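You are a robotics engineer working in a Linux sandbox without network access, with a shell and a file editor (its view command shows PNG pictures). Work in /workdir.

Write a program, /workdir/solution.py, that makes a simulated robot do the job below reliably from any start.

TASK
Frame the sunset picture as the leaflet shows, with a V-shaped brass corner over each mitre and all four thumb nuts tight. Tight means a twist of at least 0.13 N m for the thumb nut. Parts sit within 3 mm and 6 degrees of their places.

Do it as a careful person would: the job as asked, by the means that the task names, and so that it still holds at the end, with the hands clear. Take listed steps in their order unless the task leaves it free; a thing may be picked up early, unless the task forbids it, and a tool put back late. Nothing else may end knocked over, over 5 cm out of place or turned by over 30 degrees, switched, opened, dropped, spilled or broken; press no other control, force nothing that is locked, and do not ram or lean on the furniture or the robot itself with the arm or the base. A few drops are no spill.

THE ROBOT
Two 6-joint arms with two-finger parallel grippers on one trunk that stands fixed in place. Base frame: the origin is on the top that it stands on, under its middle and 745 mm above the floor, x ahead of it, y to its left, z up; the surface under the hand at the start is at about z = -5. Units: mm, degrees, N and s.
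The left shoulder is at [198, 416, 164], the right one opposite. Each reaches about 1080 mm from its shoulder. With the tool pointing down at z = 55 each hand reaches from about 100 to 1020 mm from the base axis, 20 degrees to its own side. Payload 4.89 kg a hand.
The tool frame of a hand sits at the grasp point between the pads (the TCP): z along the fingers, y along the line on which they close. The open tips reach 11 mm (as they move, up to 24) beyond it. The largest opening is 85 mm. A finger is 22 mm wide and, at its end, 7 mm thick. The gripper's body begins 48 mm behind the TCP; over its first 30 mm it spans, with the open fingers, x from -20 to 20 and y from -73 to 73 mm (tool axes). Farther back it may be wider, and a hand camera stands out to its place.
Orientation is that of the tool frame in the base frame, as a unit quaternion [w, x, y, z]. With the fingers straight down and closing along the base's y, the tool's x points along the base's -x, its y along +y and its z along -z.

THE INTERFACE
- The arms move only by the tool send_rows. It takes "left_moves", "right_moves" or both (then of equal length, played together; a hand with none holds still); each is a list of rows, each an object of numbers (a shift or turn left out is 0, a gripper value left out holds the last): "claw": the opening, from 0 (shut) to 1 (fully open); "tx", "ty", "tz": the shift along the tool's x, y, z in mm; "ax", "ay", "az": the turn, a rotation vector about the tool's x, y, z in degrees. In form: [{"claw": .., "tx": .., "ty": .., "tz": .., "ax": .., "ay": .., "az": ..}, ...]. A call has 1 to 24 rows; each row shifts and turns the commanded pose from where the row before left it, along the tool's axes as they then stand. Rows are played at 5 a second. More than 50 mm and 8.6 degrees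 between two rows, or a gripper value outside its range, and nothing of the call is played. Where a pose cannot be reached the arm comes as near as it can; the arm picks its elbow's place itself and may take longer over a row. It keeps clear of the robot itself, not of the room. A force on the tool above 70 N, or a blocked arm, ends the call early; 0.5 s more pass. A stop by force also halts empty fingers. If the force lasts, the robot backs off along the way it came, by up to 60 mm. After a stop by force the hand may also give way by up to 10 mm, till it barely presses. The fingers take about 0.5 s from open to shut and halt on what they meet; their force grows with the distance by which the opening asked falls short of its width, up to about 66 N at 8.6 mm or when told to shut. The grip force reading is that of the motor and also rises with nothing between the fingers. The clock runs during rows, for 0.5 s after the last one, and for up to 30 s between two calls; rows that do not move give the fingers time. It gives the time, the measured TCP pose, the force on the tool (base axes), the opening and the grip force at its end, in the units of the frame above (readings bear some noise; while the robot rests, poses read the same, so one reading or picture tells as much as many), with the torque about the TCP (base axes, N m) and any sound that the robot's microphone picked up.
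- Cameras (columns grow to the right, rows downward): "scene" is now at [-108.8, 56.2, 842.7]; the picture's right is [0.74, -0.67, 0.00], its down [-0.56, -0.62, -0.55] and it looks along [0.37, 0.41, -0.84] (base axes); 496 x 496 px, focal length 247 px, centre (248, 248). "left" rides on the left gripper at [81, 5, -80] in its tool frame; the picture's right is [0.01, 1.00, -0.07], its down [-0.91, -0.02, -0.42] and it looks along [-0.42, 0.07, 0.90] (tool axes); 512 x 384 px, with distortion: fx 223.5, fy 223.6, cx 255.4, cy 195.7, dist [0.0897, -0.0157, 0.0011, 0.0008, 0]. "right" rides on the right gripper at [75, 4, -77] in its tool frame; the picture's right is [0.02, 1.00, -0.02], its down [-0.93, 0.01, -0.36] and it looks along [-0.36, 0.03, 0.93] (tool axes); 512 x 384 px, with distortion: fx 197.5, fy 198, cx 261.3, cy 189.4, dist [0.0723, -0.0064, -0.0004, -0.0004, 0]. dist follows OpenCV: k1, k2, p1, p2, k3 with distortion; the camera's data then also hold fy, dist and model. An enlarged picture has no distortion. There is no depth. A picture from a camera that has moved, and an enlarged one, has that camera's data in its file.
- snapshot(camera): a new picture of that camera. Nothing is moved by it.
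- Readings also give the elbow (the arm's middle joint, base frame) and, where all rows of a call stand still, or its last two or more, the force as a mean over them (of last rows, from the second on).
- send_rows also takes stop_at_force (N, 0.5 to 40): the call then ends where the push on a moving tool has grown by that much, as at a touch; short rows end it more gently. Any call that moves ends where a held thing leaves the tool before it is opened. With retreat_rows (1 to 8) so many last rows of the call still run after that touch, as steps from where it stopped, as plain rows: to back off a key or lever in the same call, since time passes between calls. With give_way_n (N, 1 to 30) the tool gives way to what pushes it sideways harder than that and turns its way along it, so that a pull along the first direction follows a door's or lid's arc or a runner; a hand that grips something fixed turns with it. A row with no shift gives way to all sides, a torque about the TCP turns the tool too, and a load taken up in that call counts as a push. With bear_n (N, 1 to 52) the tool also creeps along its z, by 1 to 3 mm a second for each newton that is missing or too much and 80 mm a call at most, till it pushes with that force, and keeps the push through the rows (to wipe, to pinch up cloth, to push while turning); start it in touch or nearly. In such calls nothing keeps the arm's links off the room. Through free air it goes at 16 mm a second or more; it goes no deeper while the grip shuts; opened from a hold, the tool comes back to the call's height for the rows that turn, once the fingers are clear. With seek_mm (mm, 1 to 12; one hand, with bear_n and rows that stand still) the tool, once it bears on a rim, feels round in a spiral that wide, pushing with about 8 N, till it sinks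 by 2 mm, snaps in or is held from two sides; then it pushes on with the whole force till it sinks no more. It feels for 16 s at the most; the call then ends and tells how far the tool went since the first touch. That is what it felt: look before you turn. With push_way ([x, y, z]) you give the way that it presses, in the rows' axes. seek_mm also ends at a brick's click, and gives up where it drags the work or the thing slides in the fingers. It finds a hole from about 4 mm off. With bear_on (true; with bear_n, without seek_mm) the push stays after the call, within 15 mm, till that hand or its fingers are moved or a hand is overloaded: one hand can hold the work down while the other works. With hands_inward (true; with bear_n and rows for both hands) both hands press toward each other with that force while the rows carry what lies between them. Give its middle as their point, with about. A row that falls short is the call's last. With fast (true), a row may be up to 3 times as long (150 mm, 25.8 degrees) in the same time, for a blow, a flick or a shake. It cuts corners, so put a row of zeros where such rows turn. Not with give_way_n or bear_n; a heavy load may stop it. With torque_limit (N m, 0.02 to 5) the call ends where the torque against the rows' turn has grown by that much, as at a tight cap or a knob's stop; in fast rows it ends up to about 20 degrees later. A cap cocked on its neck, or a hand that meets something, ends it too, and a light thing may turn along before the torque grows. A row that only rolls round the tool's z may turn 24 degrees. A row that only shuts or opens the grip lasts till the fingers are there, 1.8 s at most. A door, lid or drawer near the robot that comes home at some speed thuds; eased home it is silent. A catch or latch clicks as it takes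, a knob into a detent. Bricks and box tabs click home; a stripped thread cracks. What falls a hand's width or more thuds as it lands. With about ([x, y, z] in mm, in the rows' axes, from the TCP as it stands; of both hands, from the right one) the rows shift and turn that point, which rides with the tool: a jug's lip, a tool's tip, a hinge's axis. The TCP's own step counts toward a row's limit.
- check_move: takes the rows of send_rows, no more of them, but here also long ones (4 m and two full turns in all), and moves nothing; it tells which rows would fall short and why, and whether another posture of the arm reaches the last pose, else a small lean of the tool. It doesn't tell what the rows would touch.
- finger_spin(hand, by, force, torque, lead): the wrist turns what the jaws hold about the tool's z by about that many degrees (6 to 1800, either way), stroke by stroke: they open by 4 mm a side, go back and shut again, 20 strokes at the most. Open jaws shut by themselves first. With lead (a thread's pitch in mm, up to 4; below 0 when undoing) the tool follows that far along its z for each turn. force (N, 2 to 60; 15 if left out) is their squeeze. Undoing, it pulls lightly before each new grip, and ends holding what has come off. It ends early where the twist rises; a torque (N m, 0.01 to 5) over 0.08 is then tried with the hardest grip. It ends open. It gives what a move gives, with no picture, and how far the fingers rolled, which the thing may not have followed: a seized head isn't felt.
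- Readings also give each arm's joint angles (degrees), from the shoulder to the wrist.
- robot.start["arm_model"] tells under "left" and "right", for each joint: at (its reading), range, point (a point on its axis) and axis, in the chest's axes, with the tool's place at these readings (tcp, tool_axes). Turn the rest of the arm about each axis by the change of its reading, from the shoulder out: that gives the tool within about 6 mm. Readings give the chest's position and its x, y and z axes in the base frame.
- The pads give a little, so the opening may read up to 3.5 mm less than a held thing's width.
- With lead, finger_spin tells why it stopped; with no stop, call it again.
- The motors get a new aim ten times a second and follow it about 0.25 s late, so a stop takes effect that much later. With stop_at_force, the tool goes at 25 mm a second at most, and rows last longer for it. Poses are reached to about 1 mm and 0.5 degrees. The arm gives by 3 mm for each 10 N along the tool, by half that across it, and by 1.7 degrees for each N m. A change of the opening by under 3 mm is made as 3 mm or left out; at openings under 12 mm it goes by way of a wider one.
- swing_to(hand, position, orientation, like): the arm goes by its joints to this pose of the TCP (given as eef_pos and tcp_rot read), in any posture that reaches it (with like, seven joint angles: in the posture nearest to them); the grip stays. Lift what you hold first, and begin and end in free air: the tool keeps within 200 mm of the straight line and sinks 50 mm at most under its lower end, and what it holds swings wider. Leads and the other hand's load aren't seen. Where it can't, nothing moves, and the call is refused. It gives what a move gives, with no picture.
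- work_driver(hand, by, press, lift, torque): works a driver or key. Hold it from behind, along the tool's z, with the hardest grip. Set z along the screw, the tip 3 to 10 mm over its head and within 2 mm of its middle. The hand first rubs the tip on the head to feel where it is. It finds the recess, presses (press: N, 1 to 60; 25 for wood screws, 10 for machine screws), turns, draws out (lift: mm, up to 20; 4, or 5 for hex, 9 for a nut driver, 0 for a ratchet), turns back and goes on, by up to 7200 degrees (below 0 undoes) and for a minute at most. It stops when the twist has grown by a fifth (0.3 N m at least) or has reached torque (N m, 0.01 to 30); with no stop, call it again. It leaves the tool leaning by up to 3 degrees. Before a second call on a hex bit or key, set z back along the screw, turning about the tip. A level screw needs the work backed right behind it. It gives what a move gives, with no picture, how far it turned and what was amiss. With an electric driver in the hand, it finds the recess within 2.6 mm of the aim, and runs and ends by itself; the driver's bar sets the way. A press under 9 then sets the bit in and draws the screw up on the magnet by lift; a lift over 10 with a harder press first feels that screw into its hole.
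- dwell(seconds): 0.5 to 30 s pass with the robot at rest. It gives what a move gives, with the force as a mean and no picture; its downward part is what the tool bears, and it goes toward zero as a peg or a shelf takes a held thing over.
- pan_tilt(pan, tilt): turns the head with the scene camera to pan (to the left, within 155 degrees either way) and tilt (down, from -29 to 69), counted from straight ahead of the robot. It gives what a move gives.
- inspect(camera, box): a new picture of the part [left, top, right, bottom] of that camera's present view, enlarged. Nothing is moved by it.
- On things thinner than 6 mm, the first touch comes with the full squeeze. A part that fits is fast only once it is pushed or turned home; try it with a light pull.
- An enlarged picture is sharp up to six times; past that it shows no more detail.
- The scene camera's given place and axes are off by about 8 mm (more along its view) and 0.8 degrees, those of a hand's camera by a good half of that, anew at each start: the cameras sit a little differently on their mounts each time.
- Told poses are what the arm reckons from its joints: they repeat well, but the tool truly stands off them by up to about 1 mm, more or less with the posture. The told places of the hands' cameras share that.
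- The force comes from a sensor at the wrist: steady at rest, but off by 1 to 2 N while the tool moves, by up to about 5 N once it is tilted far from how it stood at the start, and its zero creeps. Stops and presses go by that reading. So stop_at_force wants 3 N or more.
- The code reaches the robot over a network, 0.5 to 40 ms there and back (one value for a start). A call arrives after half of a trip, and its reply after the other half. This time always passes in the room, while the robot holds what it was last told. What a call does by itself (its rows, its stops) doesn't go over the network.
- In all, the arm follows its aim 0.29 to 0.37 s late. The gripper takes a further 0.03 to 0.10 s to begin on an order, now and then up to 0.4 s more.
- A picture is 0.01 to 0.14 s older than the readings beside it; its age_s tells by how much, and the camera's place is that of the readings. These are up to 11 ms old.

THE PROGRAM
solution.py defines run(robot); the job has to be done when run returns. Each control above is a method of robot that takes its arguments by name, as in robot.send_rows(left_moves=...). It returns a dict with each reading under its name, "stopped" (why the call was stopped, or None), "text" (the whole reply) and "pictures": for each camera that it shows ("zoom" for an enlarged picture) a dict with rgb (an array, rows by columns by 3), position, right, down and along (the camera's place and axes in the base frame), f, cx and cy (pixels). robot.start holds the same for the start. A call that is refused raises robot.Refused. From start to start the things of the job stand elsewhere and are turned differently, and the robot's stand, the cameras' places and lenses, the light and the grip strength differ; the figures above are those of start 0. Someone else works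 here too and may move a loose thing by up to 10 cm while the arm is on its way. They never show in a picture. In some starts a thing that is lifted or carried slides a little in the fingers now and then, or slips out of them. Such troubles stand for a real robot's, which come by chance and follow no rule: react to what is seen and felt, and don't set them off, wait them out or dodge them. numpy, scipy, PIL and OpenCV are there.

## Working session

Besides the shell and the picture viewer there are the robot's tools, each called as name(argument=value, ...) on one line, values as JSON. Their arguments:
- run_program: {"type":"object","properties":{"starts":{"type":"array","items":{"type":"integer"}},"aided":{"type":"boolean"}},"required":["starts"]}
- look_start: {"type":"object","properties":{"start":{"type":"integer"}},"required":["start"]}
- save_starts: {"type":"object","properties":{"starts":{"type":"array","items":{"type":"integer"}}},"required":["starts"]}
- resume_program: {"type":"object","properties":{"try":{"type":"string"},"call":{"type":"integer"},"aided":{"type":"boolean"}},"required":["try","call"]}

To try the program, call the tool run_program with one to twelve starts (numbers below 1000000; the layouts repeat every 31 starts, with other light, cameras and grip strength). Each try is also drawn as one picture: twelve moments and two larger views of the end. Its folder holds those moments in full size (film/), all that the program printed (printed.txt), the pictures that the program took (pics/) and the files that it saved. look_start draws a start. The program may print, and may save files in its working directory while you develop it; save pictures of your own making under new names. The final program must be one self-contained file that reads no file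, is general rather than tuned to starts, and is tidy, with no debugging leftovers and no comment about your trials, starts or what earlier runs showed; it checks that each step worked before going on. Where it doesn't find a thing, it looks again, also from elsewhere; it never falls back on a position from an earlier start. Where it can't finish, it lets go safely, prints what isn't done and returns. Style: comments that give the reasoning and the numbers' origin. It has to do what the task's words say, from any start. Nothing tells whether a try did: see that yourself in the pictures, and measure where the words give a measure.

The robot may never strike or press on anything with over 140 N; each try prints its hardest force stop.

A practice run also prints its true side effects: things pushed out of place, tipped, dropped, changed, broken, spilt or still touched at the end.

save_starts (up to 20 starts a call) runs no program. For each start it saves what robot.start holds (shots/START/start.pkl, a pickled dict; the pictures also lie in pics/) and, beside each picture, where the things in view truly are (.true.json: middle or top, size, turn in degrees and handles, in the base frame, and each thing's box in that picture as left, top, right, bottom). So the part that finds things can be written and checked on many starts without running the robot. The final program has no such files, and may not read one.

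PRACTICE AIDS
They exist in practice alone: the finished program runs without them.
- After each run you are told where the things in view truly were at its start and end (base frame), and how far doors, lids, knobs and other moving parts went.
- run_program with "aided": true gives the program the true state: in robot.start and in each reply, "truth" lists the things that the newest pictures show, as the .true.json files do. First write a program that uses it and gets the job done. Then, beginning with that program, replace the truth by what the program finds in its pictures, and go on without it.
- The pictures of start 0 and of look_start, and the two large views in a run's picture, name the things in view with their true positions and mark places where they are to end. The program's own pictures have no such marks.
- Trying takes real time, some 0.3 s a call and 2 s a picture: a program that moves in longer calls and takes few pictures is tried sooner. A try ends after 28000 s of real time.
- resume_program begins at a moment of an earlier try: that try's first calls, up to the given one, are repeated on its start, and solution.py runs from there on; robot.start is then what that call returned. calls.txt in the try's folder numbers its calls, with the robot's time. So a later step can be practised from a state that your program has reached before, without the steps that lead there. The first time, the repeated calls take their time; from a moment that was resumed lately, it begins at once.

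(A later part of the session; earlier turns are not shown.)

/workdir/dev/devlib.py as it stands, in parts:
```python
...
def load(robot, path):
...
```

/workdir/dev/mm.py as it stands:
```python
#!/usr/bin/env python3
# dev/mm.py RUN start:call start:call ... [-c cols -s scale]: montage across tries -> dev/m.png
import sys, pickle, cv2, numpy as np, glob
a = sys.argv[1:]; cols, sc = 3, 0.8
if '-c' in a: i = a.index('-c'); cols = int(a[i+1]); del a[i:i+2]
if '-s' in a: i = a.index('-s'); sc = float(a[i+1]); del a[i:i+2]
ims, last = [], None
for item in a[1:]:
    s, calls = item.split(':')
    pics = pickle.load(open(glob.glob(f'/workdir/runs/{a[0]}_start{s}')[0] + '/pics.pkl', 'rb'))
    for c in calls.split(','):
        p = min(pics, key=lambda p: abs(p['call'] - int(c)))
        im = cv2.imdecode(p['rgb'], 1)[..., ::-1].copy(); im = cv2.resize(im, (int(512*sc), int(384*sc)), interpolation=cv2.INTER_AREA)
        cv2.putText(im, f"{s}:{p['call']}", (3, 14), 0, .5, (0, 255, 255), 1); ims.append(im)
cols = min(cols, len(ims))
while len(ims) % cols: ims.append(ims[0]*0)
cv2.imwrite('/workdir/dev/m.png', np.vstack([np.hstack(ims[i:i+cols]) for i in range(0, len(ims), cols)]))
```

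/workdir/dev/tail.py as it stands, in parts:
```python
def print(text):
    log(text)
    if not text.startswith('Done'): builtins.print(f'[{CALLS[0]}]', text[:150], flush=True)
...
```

run_program(starts=[43,74,105,477], aided=true)

```text
start 43: the program ran to its end; ended at 372 s after 204 calls; force stops 0; side effects: none; picture: runs/066_start43/film.png
truly, at the start (base frame, mm): frame back panel middle [546.0, 645.0, 18.0], turned -48.0 degrees; sunset picture middle [877.0, 918.0, 77.0], turned -38.0 degrees; black spacer middle [630.0, 898.0, 7.0], turned -121.0 degrees; cream window mount middle [772.0, 769.0, 5.0], turned -130.0 degrees; clear pane middle [893.0, 965.0, 77.0], turned -38.0 degrees; long frame rail middle [510.0, 469.0, 5.0], turned -48.0 degrees; short frame rail middle [475.0, 426.0, 5.0], turned -43.0 degrees; long frame rail middle [428.0, 389.0, 5.0], turned -39.0 degrees; short frame rail middle [408.0, 339.0, 5.0], turned -38.0 degrees; brass corner middle [368.0, 289.0, 7.0], turned -127.0 degrees; brass corner middle [422.0, 246.0, 7.0], turned 60.0 degrees; brass corner middle [474.0, 194.0, 7.0], turned -132.0 degrees; brass corner middle [529.0, 136.0, 7.0], turned -140.0 degrees; thumb nut middle [605.0, 450.0, 0.0], turned 9.0 degrees; thumb nut middle [609.0, 322.0, 0.0], turned -27.0 degrees; thumb nut middle [745.0, 518.0, 0.0], turned 60.0 degrees
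truly, at the end (base frame, mm): frame back panel middle [548.0, 647.0, 18.0], turned -47.0 degrees; sunset picture middle [549.0, 648.0, 9.0], turned 133.0 degrees; black spacer middle [548.0, 647.0, 13.0], turned -47.0 degrees; cream window mount middle [548.0, 648.0, 17.0], turned -47.0 degrees; clear pane middle [548.0, 647.0, 20.0], turned 133.0 degrees; long frame rail middle [510.0, 469.0, 5.0], turned -48.0 degrees; short frame rail middle [475.0, 426.0, 5.0], turned -43.0 degrees; long frame rail middle [428.0, 389.0, 5.0], turned -39.0 degrees; short frame rail middle [408.0, 339.0, 5.0], turned -38.0 degrees; brass corner middle [368.0, 289.0, 7.0], turned -127.0 degrees; brass corner middle [422.0, 246.0, 7.0], turned 60.0 degrees; brass corner middle [474.0, 194.0, 7.0], turned -132.0 degrees; brass corner middle [529.0, 136.0, 7.0], turned -140.0 degrees; thumb nut middle [605.0, 450.0, 0.0], turned 9.0 degrees; thumb nut middle [745.0, 518.0, 0.0], turned 60.0 degrees
end step 6 sim 372 real 436 cpu 62

start 74: the program ran to its end; ended at 747 s after 370 calls; force stops 0; side effects: none; picture: runs/066_start74/film.png
truly, at the start (base frame, mm): frame back panel middle [546.0, 645.0, 18.0], turned -48.0 degrees; sunset picture middle [877.0, 918.0, 77.0], turned -38.0 degrees; black spacer middle [630.0, 898.0, 7.0], turned -121.0 degrees; cream window mount middle [772.0, 769.0, 5.0], turned -130.0 degrees; long frame rail middle [510.0, 469.0, 5.0], turned -48.0 degrees; short frame rail middle [475.0, 426.0, 5.0], turned -43.0 degrees; long frame rail middle [428.0, 389.0, 5.0], turned -39.0 degrees; short frame rail middle [408.0, 339.0, 5.0], turned -38.0 degrees; brass corner middle [368.0, 289.0, 7.0], turned -127.0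 degrees; brass corner middle [422.0, 246.0, 7.0], turned 60.0 degrees; brass corner middle [474.0, 194.0, 7.0], turned -132.0 degrees; brass corner middle [529.0, 136.0, 7.0], turned -140.0 degrees; thumb nut middle [605.0, 450.0, 0.0], turned 9.0 degrees; thumb nut middle [609.0, 322.0, 0.0], turned -27.0 degrees; thumb nut middle [745.0, 518.0, 0.0], turned 60.0 degrees; thumb nut middle [617.0, 243.0, 0.0], turned -168.0 degrees
truly, at the end (base frame, mm): frame back panel middle [546.0, 645.0, 18.0], turned -48.0 degrees; sunset picture middle [523.0, 669.0, 29.0], turned 132.0 degrees; black spacer middle [547.0, 645.0, 13.0], turned -48.0 degrees; cream window mount middle [547.0, 645.0, 17.0], turned -48.0 degrees; clear pane middle [546.0, 645.0, 9.0], turned 132.0 degrees; long frame rail middle [510.0, 469.0, 5.0], turned -48.0 degrees; short frame rail middle [475.0, 426.0, 5.0], turned -43.0 degrees; long frame rail middle [428.0, 389.0, 5.0], turned -39.0 degrees; short frame rail middle [408.0, 339.0, 5.0], turned -38.0 degrees; brass corner middle [368.0, 289.0, 7.0], turned -127.0 degrees; brass corner middle [422.0, 246.0, 7.0], turned 60.0 degrees; brass corner middle [474.0, 194.0, 7.0], turned -132.0 degrees; brass corner middle [529.0, 136.0, 7.0], turned -140.0 degrees; thumb nut middle [605.0, 450.0, 0.0], turned 9.0 degrees; thumb nut middle [609.0, 322.0, 0.0], turned -27.0 degrees; thumb nut middle [745.0, 518.0, 0.0], turned 60.0 degrees
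[110] Trouble with finding the pane: the rack is not in sight.
[188] Trouble with the pane: the rack is not in sight.
[301] Trouble with the pane: the pane does not lie flat on the panel.
[321] Trouble with the pane: the fingers missed the pane.
[342] Trouble with the pane: the fingers missed the pane.
[363] Trouble with the pane: the fingers missed the pane.
[366] NOT DONE from step 6
end step 6 sim 747 real 858 cpu 136

start 105: the program ran to its end; ended at 403 s after 221 calls; force stops 0; side effects: none; picture: runs/066_start105/film.png
truly, at the start (base frame, mm): frame back panel middle [546.0, 645.0, 18.0], turned -48.0 degrees; sunset picture middle [877.0, 918.0, 77.0], turned -38.0 degrees; black spacer middle [630.0, 898.0, 7.0], turned -121.0 degrees; cream window mount middle [772.0, 769.0, 5.0], turned -130.0 degrees; long frame rail middle [510.0, 469.0, 5.0], turned -48.0 degrees; short frame rail middle [475.0, 426.0, 5.0], turned -43.0 degrees; long frame rail middle [428.0, 389.0, 5.0], turned -39.0 degrees; short frame rail middle [408.0, 339.0, 5.0], turned -38.0 degrees; brass corner middle [368.0, 289.0, 7.0], turned -127.0 degrees; brass corner middle [422.0, 246.0, 7.0], turned 60.0 degrees; brass corner middle [474.0, 194.0, 7.0], turned -132.0 degrees; brass corner middle [529.0, 136.0, 7.0], turned -140.0 degrees; thumb nut middle [605.0, 450.0, 0.0], turned 9.0 degrees; thumb nut middle [609.0, 322.0, 0.0], turned -27.0 degrees; thumb nut middle [745.0, 518.0, 0.0], turned 60.0 degrees; thumb nut middle [617.0, 243.0, 0.0], turned -168.0 degrees
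truly, at the end (base frame, mm): frame back panel middle [546.0, 645.0, 18.0], turned -48.0 degrees; sunset picture middle [546.0, 645.0, 9.0], turned 133.0 degrees; black spacer middle [546.0, 645.0, 13.0], turned -48.0 degrees; cream window mount middle [546.0, 645.0, 17.0], turned -48.0 degrees; clear pane middle [545.0, 645.0, 20.0], turned 132.0 degrees; long frame rail middle [510.0, 469.0, 5.0], turned -48.0 degrees; short frame rail middle [475.0, 426.0, 5.0], turned -43.0 degrees; long frame rail middle [428.0, 389.0, 5.0], turned -39.0 degrees; short frame rail middle [408.0, 339.0, 5.0], turned -38.0 degrees; brass corner middle [368.0, 289.0, 7.0], turned -127.0 degrees; brass corner middle [422.0, 246.0, 7.0], turned 60.0 degrees; brass corner middle [474.0, 194.0, 7.0], turned -132.0 degrees; brass corner middle [529.0, 136.0, 7.0], turned -140.0 degrees; thumb nut middle [605.0, 450.0, 0.0], turned 9.0 degrees; thumb nut middle [609.0, 322.0, 0.0], turned -27.0 degrees; thumb nut middle [745.0, 518.0, 0.0], turned 60.0 degrees
[168] Trouble with the pane: the fingers missed the pane.
end step 6 sim 403 real 478 cpu 64

start 477: the program ran to its end; ended at 366 s after 196 calls; force stops 0; side effects: none; picture: runs/066_start477/film.png
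truly, at the start (base frame, mm): frame back panel middle [546.0, 645.0, 18.0], turned -48.0 degrees; sunset picture middle [877.0, 918.0, 77.0], turned -38.0 degrees; black spacer middle [630.0, 898.0, 7.0], turned -121.0 degrees; cream window mount middle [772.0, 769.0, 5.0], turned -130.0 degrees; clear pane middle [893.0, 965.0, 77.0], turned -38.0 degrees; long frame rail middle [510.0, 469.0, 5.0], turned -48.0 degrees; short frame rail middle [475.0, 426.0, 5.0], turned -43.0 degrees; long frame rail middle [428.0, 389.0, 5.0], turned -39.0 degrees; short frame rail middle [408.0, 339.0, 5.0], turned -38.0 degrees; brass corner middle [368.0, 289.0, 7.0], turned -127.0 degrees; brass corner middle [422.0, 246.0, 7.0], turned 60.0 degrees; brass corner middle [474.0, 194.0, 7.0], turned -132.0 degrees; brass corner middle [529.0, 136.0, 7.0], turned -140.0 degrees; thumb nut middle [605.0, 450.0, 0.0], turned 9.0 degrees; thumb nut middle [609.0, 322.0, 0.0], turned -27.0 degrees; thumb nut middle [745.0, 518.0, 0.0], turned 60.0 degrees
truly, at the end (base frame, mm): frame back panel middle [554.0, 651.0, 18.0], turned -46.0 degrees; sunset picture middle [554.0, 651.0, 9.0], turned 134.0 degrees; black spacer middle [554.0, 650.0, 13.0], turned -46.0 degrees; cream window mount middle [554.0, 650.0, 17.0], turned -46.0 degrees; clear pane middle [553.0, 651.0, 20.0], turned 134.0 degrees; long frame rail middle [510.0, 469.0, 5.0], turned -48.0 degrees; short frame rail middle [475.0, 426.0, 5.0], turned -43.0 degrees; long frame rail middle [428.0, 389.0, 5.0], turned -39.0 degrees; short frame rail middle [408.0, 339.0, 5.0], turned -38.0 degrees; brass corner middle [368.0, 289.0, 7.0], turned -127.0 degrees; brass corner middle [422.0, 246.0, 7.0], turned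 60.0 degrees; brass corner middle [474.0, 194.0, 7.0], turned -132.0 degrees; brass corner middle [529.0, 136.0, 7.0], turned -140.0 degrees; thumb nut middle [605.0, 450.0, 0.0], turned 9.0 degrees; thumb nut middle [745.0, 518.0, 0.0], turned 60.0 degrees; thumb nut middle [617.0, 243.0, 0.0], turned -168.0 degrees
end step 6 sim 366 real 426 cpu 61
```

```bash
cd /workdir && for s in 43 74 105 477; do echo == $s; grep -E "\] (picture|refined|printed|lean|jam|rack|grip p|Trouble)" runs/066_start$s/log.txt | cut -c1-150; done; grep -n "picture" runs/066_start74/log.txt | head -8 | cut -c1-200; sed -n 55,70p runs/066_start74/calls.txt | cut -c1-100; ls runs/066_start74/pics | tr '\n' ' '
```

```text
== 43
[64 121s] picture [876.3 919.1  76.9 -39.6  90. ] 0.67
[64 121s] refined [877.1 918.5  76.9 -39.   90. ]
[64 121s] printed 38.96 wood -0.18
[64 121s] lean 15 14
[67 133s] grip picture 6.3 3.1
[94 186s] rack [876.7 945.2  -6.9 142.6   0. ] 0.24
[170 304s] rack [876.1 944.4  -6.9 142.6   0. ] 0.24
[170 304s] lean 15 22
[173 312s] grip pane 8.5 3.1
[175 314s] jam 0 [11.2  7.8 -1.8] 2.32
[177 317s] jam 3 [11.4  8.1 -1.4] 2.72
== 74
[65 133s] picture [894.7 961.1  76.9 143.   90. ] 0.43
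[65 133s] refined [895.6 962.3  76.9 141.9  90. ]
[65 133s] printed 7.13 wood -1.04
[65 133s] lean 15 24
[69 145s] grip picture 10.0 3.1
[110 224s] Trouble with finding the pane: the rack is not in sight.
[114 231s] rack [878.2 947.1  -6.9 142.8   0. ] 0.31
[188 352s] Trouble with the pane: the rack is not in sight.
[192 359s] rack [878.2 947.1  -6.9 142.1   0. ] 0.32
[192 359s] lean 15 12
[196 372s] grip pane 5.6 3.1
[301 583s] Trouble with the pane: the pane does not lie flat on the panel.
[317 620s] rack [878.2 947.1  -6.9 142.1   0. ] 0.62
[317 620s] lean 15 12
[321 632s] grip pane 0.0 3.1
[321 632s] Trouble with the pane: the fingers missed the pane.
[339 676s] rack [878.6 946.4  -6.9 141.9   0. ] 0.64
[339 676s] lean 15 12
[342 684s] grip pane 0.0 3.1
[342 684s] Trouble with the pane: the fingers missed the pane.
[360 727s] rack [877.8 945.9  -6.9 141.9   0. ] 0.27
[360 727s] lean 15 12
[363 735s] grip pane 0.0 3.1
[363 735s] Trouble with the pane: the fingers missed the pane.
== 105
[64 122s] picture [876.5 920.9  77.  -39.6  90. ] 0.62
[64 122s] refined [877.  919.9  77.  -39.   90. ]
[64 122s] printed 44.03 wood -0.34
[64 122s] lean 15 14
[67 132s] grip picture 6.0 3.09
[92 182s] rack [846.3 908.   -6.4 155.3   0. ] 0.1
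[165 294s] rack [842.1 905.4  -6.4 154.6   0. ] 0.1
[165 294s] lean 15 0
[168 300s] grip pane 0.0 3.09
[168 300s] Trouble with the pane: the fingers missed the pane.
[175 312s] rack [878.9 948.2  -6.4 141.4   0. ] 0.49
[175 312s] lean 15 24
[179 325s] grip pane 9.2 3.09
== 477
[65 130s] picture [876.7 920.9  76.9 -38.4  90. ] 0.58
[65 130s] refined [875.7 919.7  76.9 -37.9  90. ]
[65 130s] printed 18.12 wood -0.72
[65 130s] lean 15 14
[68 141s] grip picture 6.0 3.1
[95 193s] rack [876.  947.3  -6.9 142.6   0. ] 0.27
[167 304s] rack [876.5 948.1  -6.9 142.6   0. ] 0.26
[167 304s] lean 15 22
[170 312s] grip pane 8.7 3.1
11:[57 85s]    seen picture [877.3 919.2  76.9 -39.3  90. ] 0.58
32:[57 85s] STEP 2 the picture
33:[65 133s] picture [894.7 961.1  76.9 143.   90. ] 0.43
38:[69 145s] grip picture 10.0 3.1
50:[107 219s] Done: the picture.
55 79.6 s send_rows
56 83.2 s send_rows
57 84.9 s send_rows
58 119.4 s send_rows
59 122.3 s send_rows
60 123.2 s send_rows
61 123.3 s snapshot
62 129.0 s send_rows
63 132.1 s send_rows
64 133.0 s send_rows
65 133.0 s snapshot
66 140.0 s send_rows
67 140.9 s send_rows
68 143.5 s send_rows
69 144.6 s send_rows
70 145.5 s send_rows
000_left.json 000_left.png 000_right.json 000_right.png 000_scene.json 000_scene.png 003_scene.json 003_scene.png 006_left.json 006_left.png 010_left.json 010_left.png 014_left.json 014_left.png 017_left.json 017_left.png 021_left.json 021_left.png 024_left.json 024_left.png 028_left.json 028_left.png 031_scene.json 031_scene.png 035_left.json 035_left.png 039_left.json 039_left.png 042_left.json 042_left.png 046_left.json 046_left.png 049_left.json 049_left.png 053_left.json 053_left.png 056_left.json 056_left.png 060_left.json 060_left.png 063_left.json 063_left.png 073_left.json 073_left.png 078_left.json 078_left.png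 092_left.json 092_left.png 093_zoom.json 093_zoom.png 110_left.json 110_left.png 111_zoom.json 111_zoom.png 132_left.json 132_left.png 136_left.json 136_left.png 140_left.json 140_left.png 143_left.json 143_left.png 146_left.json 146_left.png 150_left.json 150_left.png 155_left.json 155_left.png 158_left.json 158_left.png 162_left.json 162_left.png 177_left.json 177_left.png 181_left.json 181_left.png 184_left.json 184_left.png 187_left.json 187_left.png 194_left.json 194_left.png 197_left.json 197_left.png 200_left.json 200_left.png 218_left.json 218_left.png 222_left.json 222_left.png 233_left.json 233_left.png 234_zoom.json 234_zoom.png 251_left.json 251_left.png 252_zoom.json 252_zoom.png 344_left.json 344_left.png 347_left.json 347_left.png 350_left.json 350_left.png 354_left.json 354_left.png 357_left.json 357_left.png 368_left.json 368_left.png 371_left.json 371_left.png 374_left.json 374_left.png 377_left.json 377_left.png 381_left.json 381_left.png 390_left.json 390_left.png 393_left.json 393_left.png 396_left.json 396_left.png 399_left.json 399_left.png 403_left.json 403_left.png 412_left.json 412_left.png 
```

```bash
cd /workdir && cat src/f_find.py
```

```text
# ---------------------------------------------------------------------------------------------------------------------
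# Finding things. Pictures are laid on a level plane at the height of a thing's top, and its shape is slid over that.

def best_first(items):
    return sorted(items, key=lambda item: -item[0])


def sample(picture, image, points):
    """An image's values at points (a two-dimensional array of them), and where these are in view."""
    pixels, depth = picture.project(points)
    seen = (pixels >= 0).all(-1) & (pixels <= picture.size - 1).all(-1) & (depth > 20)
    return picture.colours(pixels, image), seen & (picture.colours(pixels, picture.clear) > 0)


def ground_grid(frame, xs, ys):
    """Points of a grid in a frame's x-y plane: rows go along y, columns along x."""
    return apply(frame, np.stack([*np.meshgrid(xs, ys), np.zeros((len(ys), len(xs)))], -1))


class Map:
    """Per-picture images merged on a level grid. Near and steep views count most; what no picture shows is zero.

    With `around` (mm) each value is taken against its surroundings and kept within 1, so faint shapes count too."""

    def __init__(self, pictures, images, frame, half, step, around=None):
        self.frame, self.step = frame, step
        self.xs, self.ys = (np.arange(-h, h + 0.1, step) for h in half)
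        self.points = ground_grid(frame, self.xs, self.ys)
        total = weights = np.zeros(self.points.shape[:2])
        for picture, image in zip(pictures, images):
            values, seen = sample(picture, image, self.points)
            if around:
                mean, share = (cv2.GaussianBlur(np.float32(a), (0, 0), around / step) for a in (values * seen, seen))
                values = np.clip(values - mean / np.maximum(share, 1e-3), -1, 1)
            ray = picture.place - self.points
            weight = seen * (1000 * ray[..., 2] / np.sum(ray * ray, -1)) ** 4
            total, weights = total + weight * values, weights + weight
        self.seen = weights > 0
        self.values = np.float32(total / np.maximum(weights, 1e-12))

    def at(self, points):
        cells = np.float32((apply(inverse(self.frame), points)[None, :, :2] - [self.xs[0], self.ys[0]]) / self.step)
        return cv2.remap(self.values, cells[..., 0], cells[..., 1], cv2.INTER_LINEAR)[0]

    def slide(self, plus, minus, yaws, least):
        """(score, pose) of a pattern's best places: the mean under its `plus` less that under its `minus` points."""
        size = int(np.linalg.norm(np.r_[plus, minus][:, :2], axis=1).max() / self.step) + 2
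        best, turns = np.full(self.values.shape, -np.inf, np.float32), np.zeros(self.values.shape)
        for yaw in yaws:
            kernel = np.zeros((2 * size + 1,) * 2, np.float32)
            for points, sign in ((plus, 1), (minus, -1)):
                columns, rows = (np.round(apply(turn('z', yaw), points)[:, :2] / self.step).astype(int) + size).T
                np.add.at(kernel, (rows, columns), sign / max(len(points), 1))
            scores = cv2.filter2D(self.values, -1, kernel, borderType=cv2.BORDER_CONSTANT)
            turns[scores > best] = yaw
            best = np.maximum(best, scores)
        peaks = np.argwhere((best == maximum_filter(best, 1 + 2 * int(8 / self.step))) & (best > least))
        return best_first((float(best[i, j]), self.frame @ lying(self.xs[j], self.ys[i], 0, turns[i, j]))
                          for i, j in peaks)


def best_supported(pictures, outline, poses):
    """(support, pose) for the one of these poses at which the pictures' edges run best along an outline; 1 is perfect.

    The edges are grouped by the way they face, and the weakest group counts extra: a rail's short ends then tell as
    much as its long sides do, and the end of a bar does not pass for a nut."""
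    points = np.array([apply(pose, outline.points) for pose in poses])
    ahead = np.array([apply(pose, outline.points + outline.along) for pose in poses])
    total = weights = np.zeros(points.shape[:2])
    for picture in pictures:
        grain, seen = sample(picture, picture.grain, points)
        step = picture.project(ahead)[0] - picture.project(points)[0]
        (x, y), weight = np.moveaxis(unit(step), -1, 0), seen * np.sum(step * step, -1)
        total = total + weight * (grain[..., 0] * (y * y - x * x) - 2 * grain[..., 1] * x * y)
        weights = weights + weight
    support = total / (weights + 0.005)
    facing = [outline.outward @ way > 0.7 for way in np.r_[np.eye(3), -np.eye(3)]]
    groups = [support[:, group].mean(1) for group in facing if group.any()]
    marks = (2 * np.mean(groups, 0) + np.min(groups, 0)) / 3
    return max(marks.max(), 0), poses[marks.argmax()]


SEARCH_STEPS = np.diag([2, 1, 1, 1.5, 1.5, 0.7])  # shifts and turns; each moves a part's edges by about a pixel
LEVEL_STEPS, TIPPING_STEPS = SEARCH_STEPS[[1, 5, 0, 1, 5, 0]], SEARCH_STEPS[[4, 3, 5, 1, 0, 2, 4, 3, 1, 0]]


def climb(pictures, outline, pose, steps, count):
    """(support, pose) after searching along one step (a shift or turn) after the other, `count` times either way."""
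    for step in steps:
        support, pose = best_supported(pictures, outline, [pose @ motion(k * step) for k in range(-count, count + 1)])
    return support, pose


# The leaflet tells where the wall is and which way the kit is laid out.

def leaflet_place(cell, pictures):
    """The leaflet's rough pose: its foot is a step from mat to paper, bright in all colours, with drawings behind."""
    lights = [cv2.blur(np.log(picture.rgb.min(2) + 10), (2, 2)) for picture in pictures]
    along = np.arange(-190, 191, 5.0)
    foot = np.c_[0 * along, along, 0 * along]
    beyond = np.r_[foot[:12] - [0, 100, 0], foot[-12:] + [0, 100, 0]]  # the mat's own edge would go on there
    places = []
    for picture, light in zip(pictures, lights):
        ground = Map([picture], [light], shift(650, 250, cell.table), (450, 900), 5)
        seen = cv2.erode(np.uint8(ground.seen), np.ones((5, 5)))
        ground.values = seen * np.clip((np.roll(ground.values, -1, 1) - np.roll(ground.values, 1, 1)) / 0.2, -1, 1)
        places += ground.slide(foot, np.r_[beyond, foot - [25, 0, 0]], np.arange(-50, 51, 2.0), 0.25)[:12]
    # The bottom row shows the finished frame twice, dark on white, 104 mm to either side of the middle.
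    board = ground_grid(np.eye(4), np.arange(-27.5, 85, 5.0), np.arange(-300, 301, 5.0))
    up, aside = board[..., 0], board[..., 1]
    board = np.where(up[..., None] > 0, apply(turn('y', -LEAFLET_SLOPE), board), board)
    drawn = (np.abs(np.abs(aside) - 104) < 45) & (np.abs(up - 45) < 28)
    pattern = np.where(up < 0, 0.5, 1.0 - drawn)
    marks = []
    for _, pose in places:
        samples = [sample(picture, light, apply(pose, board)) for picture, light in zip(pictures, lights)]
        for slip in range(-18, 19, 2):
            within, expected = np.roll(np.abs(aside) < 195, slip, 0), np.roll(pattern, slip, 0)
            agreement = area = 0
            for values, seen in samples:
                a, b = values[seen & within], expected[seen & within]
                if len(a) > 300 and b.std() > 0.2:
                    agreement += len(a) * np.mean((a - a.mean()) * (b - b.mean())) / (a.std() + 0.05) / b.std()
                    area += len(a)
            marks.append((agreement / max(area, within.sum()), pose @ shift(y=5.0 * slip)))
    if not marks or best_first(marks)[0][0] < 0.3:  # look-alikes reach 0.27
        raise Trouble('the leaflet is not in sight')
    log('leaflet', best_first(marks)[0][0], P(best_first(marks)[0][1]))
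    return best_first(marks)[0][1]


def measure_leaflet(cell, pictures, margin):
    """Fits its foot and sloping sides in a survey's pictures, and reckons it `margin` nearer and wider than that."""
    pose = leaflet_place(cell, pictures)
    sides = polygon([(250, -210), (0, -210), (0, 210), (250, 210)], spacing=5)  # from outside: the print has edges too
    sides = sides[sides.points[:, 0] < 249].moved(turn('y', -LEAFLET_SLOPE))

    def outline_at(numbers):
        return sides.scaled(numbers[3]).moved(pose @ lying(*numbers[:2], 0, numbers[2]))

    numbers, share = fit_edges(pictures[:-1], outline_at, [0, 0, 0, 1], [4, 10, 1.5, 0.04], (14, 8, 4), tolerance=4)
    log('leaflet', P(pose @ lying(*numbers[:2], 0, numbers[2])), 210 * numbers[3], share)
    margin += 10 * (share < 0.6)
    cell.leaflet = pose @ lying(numbers[0] - margin, numbers[1], 0, numbers[2])
    cell.leaflet_half = 210 * numbers[3] + 3 + margin


# The parts are told by their colour against the mat's, because the white balance differs from picture to picture.

# A tone is lightness, warmth (red against blue) and green (against both), as logarithms. For each material: the ranges
# measured on it, widened, and the weights of the three by which it stands out from what it lies on.
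TONES = {'board': (((-1.2, 0.5), (0.15, 0.9), (-0.14, 0.14)), (0, 14, 0)),
         'pine': (((-1.2, 0.6), (0.15, 1.5), (-0.14, 0.4)), (0, 14, 0)),
         'walnut': (((-1.3, 0.25), (0.1, 0.7), (-0.14, 0.02)), (0, 20, -20)),
         'brass': (((-1.2, 1.5), (0.5, 2.5), (0.09, 0.8)), (0, 0, 80)),
         'black': (((-1.6, -0.12), (-0.1, 0.2), (-0.08, 0.08)), (-16, 0, 0)),
         'cream': (((0.1, 1.0), (0.1, 0.4), (-0.05, 0.1)), (14, 0, 0)),
         'paper': (((0.15, 2.0), (-0.05, 0.45), (-0.08, 0.1)), (14, 0, 0)),
         'glass': (((0.25, 2.0), (-0.1, 0.1), (-0.1, 0.1)), (10, 0, 0))}  # in a picture of the tint alone
GLARE = ((0.4, 2.0), (0.0, 2.5), (0.0, 0.8))  # brass turns white where it mirrors a lamp
DULL = ((-1.6, -0.35), (0.1, 1.1), (-0.1, 0.08))  # a tipped rail's faces lack the sheen of a level one's
MAT = ((-0.5, 0.3), (-0.15, 0.1), (-0.05, 0.05))
KIT = (-230.0, 60.0, 380.0, 680.0)  # the area that is searched, from the leaflet's foot: its middle and half sizes
# For each kind: its material, half the width of its face, the turns to try, and the height of its origin. Those that
# are easier to tell come first.
LOOKS = {'panel': ('board', 14, np.arange(0, 180, 3.0), PANEL[2]), 'rack': ('pine', 10, np.arange(0, 180, 4.0), 0),
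         'mount': ('cream', 12, np.arange(0, 180, 3.0), 11), 'spacer': ('black', 6, np.arange(0, 180, 3.0), 11),
         **dict.fromkeys(RAIL_HALF, ('walnut', 13, np.arange(0, 360, 4.0), 0)),
         'corner': ('brass', 8, np.arange(0, 360, 8.0), 12), 'nut': ('brass', 7, np.arange(0, 180, 20.0), 0),
         'picture': ('paper', 8, np.arange(0, 180, 3.0), 0), 'pane': ('glass', 8, np.arange(0, 180, 3.0), 0)}


def tones_of(cell, picture):
    """Each pixel's tone less the mat's. The mat is the bluest of what lies before the leaflet and is not dark."""
    red, green, blue = np.moveaxis(np.log(picture.rgb + 6), -1, 0)
    tones = np.dstack([(red + green + blue) / 3, red - blue, green - (red + blue) / 2])
    ground = ground_grid(cell.leaflet, np.arange(-420, -20, 6.0), np.arange(-450, 600, 6.0))
    values, seen = sample(picture, tones, ground)
    values = values[seen] if seen.sum() > 100 else tones.reshape(-1, 3)
    values = values[values[:, 0] >= np.percentile(values[:, 0], 70) - 0.6]
    return tones - np.median(values[values[:, 1] <= np.percentile(values[:, 1], 30)], axis=0)


def likeness(tones, ranges):
    """From 1 where a pixel's tone is within the ranges to 0 where it is well outside of them."""
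    low, high = np.transpose(ranges)
    return np.float32(np.clip(1 - np.max(np.maximum(low - tones, tones - high) / [0.2, 0.1, 0.04], axis=2), 0, 1))


def brassiness(tones):
    return np.maximum(likeness(tones, TONES['brass'][0]), likeness(tones, GLARE))


def show_tint(cell, picture):
    """Makes it a grey picture of the pane's faint blue-green tint. Wood and card are green only in proportion to their
    warmth; the yellow sky is not, so it is masked."""
    sky = np.r_[np.array(SHEET) - BAR['mount'] - 12, THICKNESS['picture']] * cell.scale
    picture.hidden.append(apply(cell.panel.pose, box_corners(-sky, sky)))
    tint = cv2.GaussianBlur(np.float32(tones_of(cell, picture) @ [0, -1.25, 10]), (0, 0), 1)
    picture.rgb = np.dstack([80 * np.exp(np.clip(tint, -0.5, 0.8))] * 3)
    return picture


def search_area(cell, height, near):
    if near is None:
        frame, half = cell.leaflet @ shift(*KIT[:2]), KIT[2:]
    else:
        frame, half = shift(*near[:2]), (280, 280)  # a part's own size and the 100 mm that someone may move it by
    frame[2, 3] = cell.table + height
    return frame, half


def bare_mat(cell, pictures, near, step):
    images = [likeness(tones_of(cell, picture), MAT) for picture in pictures]
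    return Map(pictures, images, *search_area(cell, 0, near), step)


def look_alikes(cell, kind):
    """The bodies of known things that could pass for a stray part of this kind. The panel's margins pass for rails."""
    kinds = {name for name in LOOKS if LOOKS[name][0] in (LOOKS[kind][0], 'pine')}
    things = cell.loose(*kinds - {kind}) + cell.seated(*kinds)
    things += [Part(name, cell.panel.pose @ seat @ shift(z=-8), cell.scale)
               for name in RAIL_HALF if kind in RAIL_HALF for seat, in seats_of(name, cell.scale)]
    return [body for thing in things for body in thing.bodies()]


def candidates(cell, pictures, kind, near=None):
    """(mark, pose) of the places whose shape, colour and edges fit this kind of part; the mark goes up to 1. A part
    that is astray may lie on the mat, on a rest or the panel, on the sheets, or on the pins or a rail."""
    material, width, yaws, under = LOOKS[kind]
    ranges, weights = TONES[material]
    tones = [tones_of(cell, picture) for picture in pictures]
    marked = [np.float32(tone @ weights) for tone in tones]
    alike = [likeness(tone, ranges) for tone in tones]
    if material == 'brass':
        marked = [mark + 12 * np.maximum(tone[..., 0] - GLARE[0][0], 0) for mark, tone in zip(marked, tones)]
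        alike = [brassiness(tone) for tone in tones]
    looks, rough = [(shape_of(kind)[0], under, np.eye(4))], []
    if kind in cell.astray:
        looks = list(itertools.product([shape_of(kind)[0], *fallen_outlines(kind)], (0, 12, 27, 38), [np.eye(4)]))
        if kind in THICKNESS and near is not None:  # a sheet may slope from the studs down to the mat
            slopes = [turn('z', way) @ turn('x', 12) @ turn('z', -way) for way in range(0, 360, 45)]
            looks += [(shape_of(kind)[0], 22, slope) for slope in slopes]
        if material == 'walnut':
            alike = [np.maximum(like, likeness(tone, DULL)) for like, tone in zip(alike, tones)]
        alike = [like * np.float32(0.15 + 0.85 * picture.open_view(look_alikes(cell, kind), 1))
                 for like, picture in zip(alike, pictures)]
    for outline, under, slope in looks:
        outline = outline.scaled(cell.scale)
        outline, edges = outline[outline.wall[:, 2] <= 0], outline[outline.wall[:, 2] < 0]
        top = edges.points[0, 2]
        frame, half = search_area(cell, under * cell.scale + top, near)
        shapes = Map(pictures, marked, frame @ slope, half, 2, around=8)
        colours = Map(pictures, alike, frame @ slope, half, 2)
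        inner = np.concatenate([edges.points - depth * edges.outward for depth in (3, 6)])
        outer = np.concatenate([edges.points + out * edges.outward for out in (3, 6)])
        face = edges.points - width * edges.outward
        places = []
        for score, pose in shapes.slide(inner, outer, yaws, 0.4)[:300]:
            score *= colours.at(apply(pose, face)).mean() * (cell.leaflet_distance(pose[:3, 3]) > -12) / 2
            if under > 20 and cell.panel.distance(apply(pose, face), axes=2).min() > 0:  # little else is so high
                score *= 0.6
            if kind in RAIL_HALF:  # where the wood goes on beyond an end, it is a piece of something longer
                beyond = np.array([(RAIL_HALF[kind] * cell.scale + x, 6, 0) for x in range(-6, 30, 4)])
                score *= 1 - 0.7 * max(colours.at(apply(pose, beyond * [end, 1, 1])).min() for end in (-1, 1))
            places.append((score, pose @ shift(z=-top), outline[::2]))
        rough += best_first(places)[:40]
    found = []
    for score, pose, outline in rough:
        support, pose = climb(pictures, outline, pose, TIPPING_STEPS if kind in THICKNESS else LEVEL_STEPS, 4)
        found.append((score * support * trust(cell, kind, pose), pose))
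    return best_first(found)


def trust(cell, kind, pose):
    """Halved each time that a closer look did not bear this place out."""
    kinds, reach = (RAIL_HALF, 35) if kind in RAIL_HALF else ([kind], 20)
    return 0.5 ** sum(name in kinds and np.linalg.norm(place - pose[:2, 3]) < reach for name, place in cell.mistaken)


def detect(cell, pictures, kind, near=None):
    """(mark, part) of the loose parts of this kind that the pictures show, the likeliest first. Two things cannot lie
    in one place, so a rail counts as long or as short, whichever fits better; only a stray part may lie on another."""
    rivals = RAIL_HALF if kind in RAIL_HALF.keys() - cell.astray else [kind]
    known, most = [cell.panel, *cell.loose(*itertools.takewhile(lambda name: name not in rivals, LOOKS))], 0.2
    if kind in cell.astray:
        known, most = cell.seated(kind), 0.5
    found = []
    marks = [(mark * (1 if name == kind or near is None else 0.75), pose, name)  # a close look expects its own kind
             for name in rivals for mark, pose in candidates(cell, pictures, name, near)]
    for mark, pose, name in best_first(marks):
        if mark < 0.06:
            break
        part = Part(name, pose, cell.scale)
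        face = apply(pose, part.outline.points - 5 * part.outline.outward)
        if all(np.mean(other.distance(face, axes=2) < 2) < most for other in known):
            known.append(part)
            found += [(mark, part)] * (name == kind)
            log('   seen', name, P(pose), mark) if len(found) < 6 and name == kind else None
    return found


def upright_outline(cell, half=SHEET):
    """The edges of the picture, or of its print, as far as they stand over the rack."""
    outline = polygon(rectangle(*half), THICKNESS['picture'] / 2, spacing=8)
    return outline[outline.points[:, 1] > 25 - SHEET[1]].scaled(cell.scale)


def refine_upright(cell, pictures, pose):
    """The upright picture's pose by its own edges: the rack alone leaves it open by some 20 mm and 8 degrees."""
    outline = upright_outline(cell) + upright_outline(cell, PRINT)
    pictures = [picture for picture in pictures if abs(apply(inverse(pose), picture.place)[2]) > 40] or pictures
    shifts = [shift(x, 0, z) for x in range(-24, 25, 4) for z in range(-10, 11, 2)]
    starts = [best_supported(pictures, outline, [pose @ each @ turn('y', yaw) for each in shifts])[1]
              for yaw in range(-8, 9, 2)]
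    steps = np.diag([1, 0, 0.5, 0, 0.3, 0])[[2, 4, 0] * 2]
    return best_first(climb(pictures, outline, start, steps, 6) for start in starts)[0][1]


def picture_candidates(cell, pictures, near=None):
    """(mark, pose) of what may be the upright picture: a block of wood as long as the rack, with a sheet's edges above.

    The sheet hides a different part of the rack in each picture, so these are searched one by one."""
    s = cell.scale
    frame, half = search_area(cell, RACK[2] * s, near)

    def strip(xs, ys):
        return np.array([(side * x, y, 0) for x in xs for y in ys for side in (-1, 1)]) * s

    wood = strip(range(2, 46, 4), (-4, 0, 4))
    bare = np.r_[strip(range(56, 80, 4), (-4, 0, 4)), strip(range(2, 46, 8), (-30,))]
    blocks = []
    for picture in pictures:
        warm = np.float32(np.clip(tones_of(cell, picture)[..., 1] / 0.3 - 0.5, 0, 1))
        blocks += Map([picture], [warm], frame, half, 3).slide(wood, bare, range(0, 360, 5), 0.5)[:50]
    outline = upright_outline(cell)
    upright = shift(z=(SLOT_FLOOR - RACK[2] + SHEET[1]) * s) @ turn('x', 90)
    slots = [lying(x, y, 0, yaw) @ upright for x in range(-16, 17, 8) for y in range(-10, 65, 4) for yaw in (-3, 0, 3)]
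    found = []
    for score, block in blocks:
        if cell.leaflet_distance(block[:3, 3]) > 20:
            pose = best_supported(pictures, outline, [block @ slot for slot in slots])[1]
            support, pose = climb(pictures, outline, pose, np.diag([5, 0, 0.3, 0, 0.2, 0])[::2], 9)  # along the slot
            local = inverse(cell.leaflet) @ pose  # the panel's edge, or a bar of the mount's rest, can look the same
            likely = box_distance(local[:3, 3], *RACK_ZONE) < 0 and abs(local[0, 0]) > 0.9
            # Once it has been held, a sheet in any other slot can only be the pane.
            if cell.left.source is None or abs(apply(inverse(pose), cell.slot)[2]) < SLOT_GAP / 2:
                found.append((score * support * trust(cell, 'picture', pose) * (1 if likely else 0.5), pose))
    return best_first(found)
```

```bash
cd /workdir && cat > dev/t121.py <<'E'
exec(open('/workdir/dev/off.py').read())
run='runs/066_start74'
cell=load(None,run+'/state_2.pkl')
pics=pickle.load(open(run+'/pics.pkl','rb'))
print(type(pics), list(pics)[:30] if isinstance(pics,dict) else [type(p) for p in pics[:2]])
E
python3 dev/t121.py; grep -n "pics" dev/devlib.py dev/tail.py | cut -c1-220; grep -ln refine_upright dev/t*.py; cat src/g_survey.py | sed -n 1,88p
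```

```text
<class 'list'> [<class 'dict'>, <class 'dict'>]
dev/devlib.py:74:    pickle.dump(dict(fits=FITS, debug=DEBUG), open('fits.pkl', 'wb')); pickle.dump([p if isinstance(p, dict) else pack(p) for p in PICS], open('pics.pkl', 'wb'))
dev/t99.py

# ---------------------------------------------------------------------------------------------------------------------
# Looking round, and measuring the panel and the hand cameras against each other

def find_leaflet(cell):
    """Finds the leaflet roughly, from high up and close to the left arm's base, where nothing can be in the way."""
    arm = cell.left
    for each in (cell.left, cell.right):
        cell.draw_in(each)
    pictures = [Picture(cell.call('snapshot', camera='scene')['pictures']['scene'], hidden=cell.arm_bodies())]
    for azimuth in np.array([20, -35]) - 10 * cell.attempt:
        cell.travel(arm, lying(*arm.chain.base[:2], PARKED[1], azimuth) @ shift(x=PARKED[0]) @ turn('y', -15) @ DOWN)
        pictures.append(cell.look(arm))
        pictures[-1].hidden = cell.arm_bodies(arm)
    cell.leaflet = leaflet_place(cell, pictures)
    cell.choose_parking()


def survey(cell):
    """Pictures of the whole mat from a row of places 420 mm up. Each survey takes another row, to see behind things."""
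    x, aside = ((-230, 0), (-370, 90), (-200, -70))[cell.surveys % 3]
    cell.surveys += 1
    pictures, yaw = [], yaw_of(cell.leaflet)
    for y in range(-380, 600, 235):
        point = apply(cell.leaflet, [x, y + aside, 0])
        arm = cell.handiest(point)
        cell.change_to(arm)
        heading = cell.heading(arm, point)  # the picture's long side goes across the mat; far places are seen aslant
        pictures += cell.view(arm, point, 420, directions_of((yaw + 90, yaw - 90), (10, -8))
                              + directions_of((heading, heading + 180, yaw + 90, yaw - 90), (0, -12, 25, -25, -35)))
    return pictures + [cell.overview(point)]


def find_bare_panel(cell, pictures):
    """The panel at the size that it seems to have. The mount is nearly as large, but the mat shows through it."""
    mat, panels = bare_mat(cell, pictures, None, 5), []
    for cell.scale in np.linspace(*SCALES, 7):
        for mark, pose in candidates(cell, pictures, 'panel')[:3]:
            middle = ground_grid(pose, np.arange(-70, 71, 10.0), np.arange(-45, 46, 10.0)).reshape(-1, 3)
            panels.append((mark * (1 - mat.at(middle).mean()), Part('panel', pose, cell.scale)))
    if not panels or best_first(panels)[0][0] < 0.15 / (1 + cell.attempt):
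        raise Trouble('the back panel is not in sight')
    log('panels', [(round(float(m), 2), round(float(p.scale), 2), *np.int_(p.pose[:2, 3]).tolist()) for m, p in best_first(panels)[:8]])
    return best_first(panels)[0][1]


def get_ready(cell):
    """Finds leaflet and panel, calibrates the left camera, and notes where the parts are."""
    if cell.leaflet is None:
        find_leaflet(cell)
    pictures = survey(cell)
    measure_leaflet(cell, pictures, 12)  # the camera's and the table's told places are good to about that
    cell.panel = find_bare_panel(cell, pictures)
    cell.scale = cell.panel.scale
    calibrate(cell, cell.left)
    for picture in pictures[:-1]:  # the last one is the head's
        picture.pose = picture.told @ motion(cell.left.camera_error)
    measure_leaflet(cell, pictures, 2)
    take_stock(cell, pictures)
    if cell.attempt < 3 and clear_of_base(cell, cell.panel):
        find_panel_again(cell, cell.working)


def call_in_right(cell):
    """The right camera is measured now, while the panel is still bare. If that hand can't get there, it isn't used."""
    if np.linalg.norm((cell.panel.pose[:3, 3] - cell.right.chain.base)[:2]) < 880 and cell.attempt < 3:
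        if cell.attempt:
            cell.change_to(cell.left)
            find_panel_again(cell, cell.left)
        cell.change_to(cell.right)
        calibrate(cell, cell.right)


def take_stock(cell, pictures):
    """Replaces what was known of the loose parts by what these pictures show."""
    cell.parts = cell.seated(*ORDER) + cell.loose('pane')
    if not cell.seated('picture'):
        found = picture_candidates(cell, pictures)
        if not found:
            raise Trouble('the picture is not in sight')
        log('   seen picture', P(found[0][1]), found[0][0])
        note_picture(cell, found[0][1])
    cell.carry = CARRY
    for kind in LOOKS:
        if kind in ORDER and kind not in UPRIGHT and cell.free_seats(kind):
            cell.parts += [part for _, part in detect(cell, pictures, kind)[:len(cell.free_seats(kind))]]
```

```bash
cd /workdir; cat dev/t99.py; sed -n 50,80p dev/devlib.py | cut -c1-260; python3 dev/mm.py 066 74:60,63 43:59,62 -c 2 -s 1 2>&1 | tail -2
```

```text
exec(open('/workdir/dev/off.py').read())
for s in (74,12,43,446,477):
    cell=load(None,f'runs/063_start{s}/state_2.pkl')
    pics=[unpack(p) for p in pickle.load(open(f'runs/063_start{s}/pics.pkl','rb')) if 57<p['call']<67][:2]
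    part=cell.loose('picture')[0]
    f=picture_candidates(cell,pics,apply(part.pose,[0,75,0]))
    builtins.print(s,P(f[0][1]),P(refine_upright(cell,pics,f[0][1])),[round(apply(inverse(f[0][1]),p.place)[2]) for p in pics])
    if s!=74:
        cell=load(None,f'runs/063_start{s}/state_3.pkl'); c=CALLS[0]
        pics=[unpack(p) for p in pickle.load(open(f'runs/063_start{s}/pics.pkl','rb')) if c<p['call']][:1]
        builtins.print([(round(m,2),apply(inverse(p),cell.slot)[:2].round()) for m,p in candidates(cell,pics,'rack',cell.slot)[:6]])
    for t in things:
        if t['name'] in NAMES:
            p = Part(NAMES[t['name']], truth_pose(t, s), s)
            if p.kind == 'panel': cell.panel = p
            else: cell.parts.append(p)
        if t['name'] == 'framing leaflet': cell.leaflet = lying(*t['centre'][:2], t['foot_top_z'][0], t['yaw'] + 90) @ shift(-t['size'][1] / 2)
FITS = []; PICS = []
def pack(p): return dict({k: v for k, v in p.__dict__.items() if k not in ('clear', 'grain')}, rgb=cv2.imencode('.jpg', p.rgb.astype(np.uint8), [cv2.IMWRITE_JPEG_QUALITY, 97, cv2.IMWRITE_JPEG_SAMPLING_FACTOR, cv2.IMWRITE_JPEG_SAMPLING_FACTOR_444])[1])
def unpack(d):
    p = Picture.__new__(Picture); p.__dict__.update(d); p.rgb = cv2.imdecode(d['rgb'], 1).astype(np.float32); return p
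_fit_pose = fit_pose
def fit_pose(pictures, outline, pose, spread, reaches=(4, 2, 1), frame=None, hidden=(), tolerance=0.7):
    r = _fit_pose(pictures, outline, pose, spread, reaches, frame, hidden, tolerance)
    if LOGFILE: FITS.append(dict(call=CALLS[0], pictures=[pack(p) for p in pictures], outline=outline.columns(), pose=pose, spread=spread, reaches=reaches, frame=frame, hidden=hidden, tolerance=tolerance, result=r))
    return r
_init = Picture.__init__
def init(self, *a, **k):
    _init(self, *a, **k); self.call = CALLS[0]; self.truth = TRUTH.get('now')
    if LOGFILE:
        PICS.append(self)
        if len(PICS) > 12: PICS[-13] = pack(PICS[-13])
Picture.__init__ = init
def dump():
    pickle.dump(TRACE, open('trace.pkl', 'wb'))
    pickle.dump(dict(fits=FITS, debug=DEBUG), open('fits.pkl', 'wb')); pickle.dump([p if isinstance(p, dict) else pack(p) for p in PICS], open('pics.pkl', 'wb'))
```

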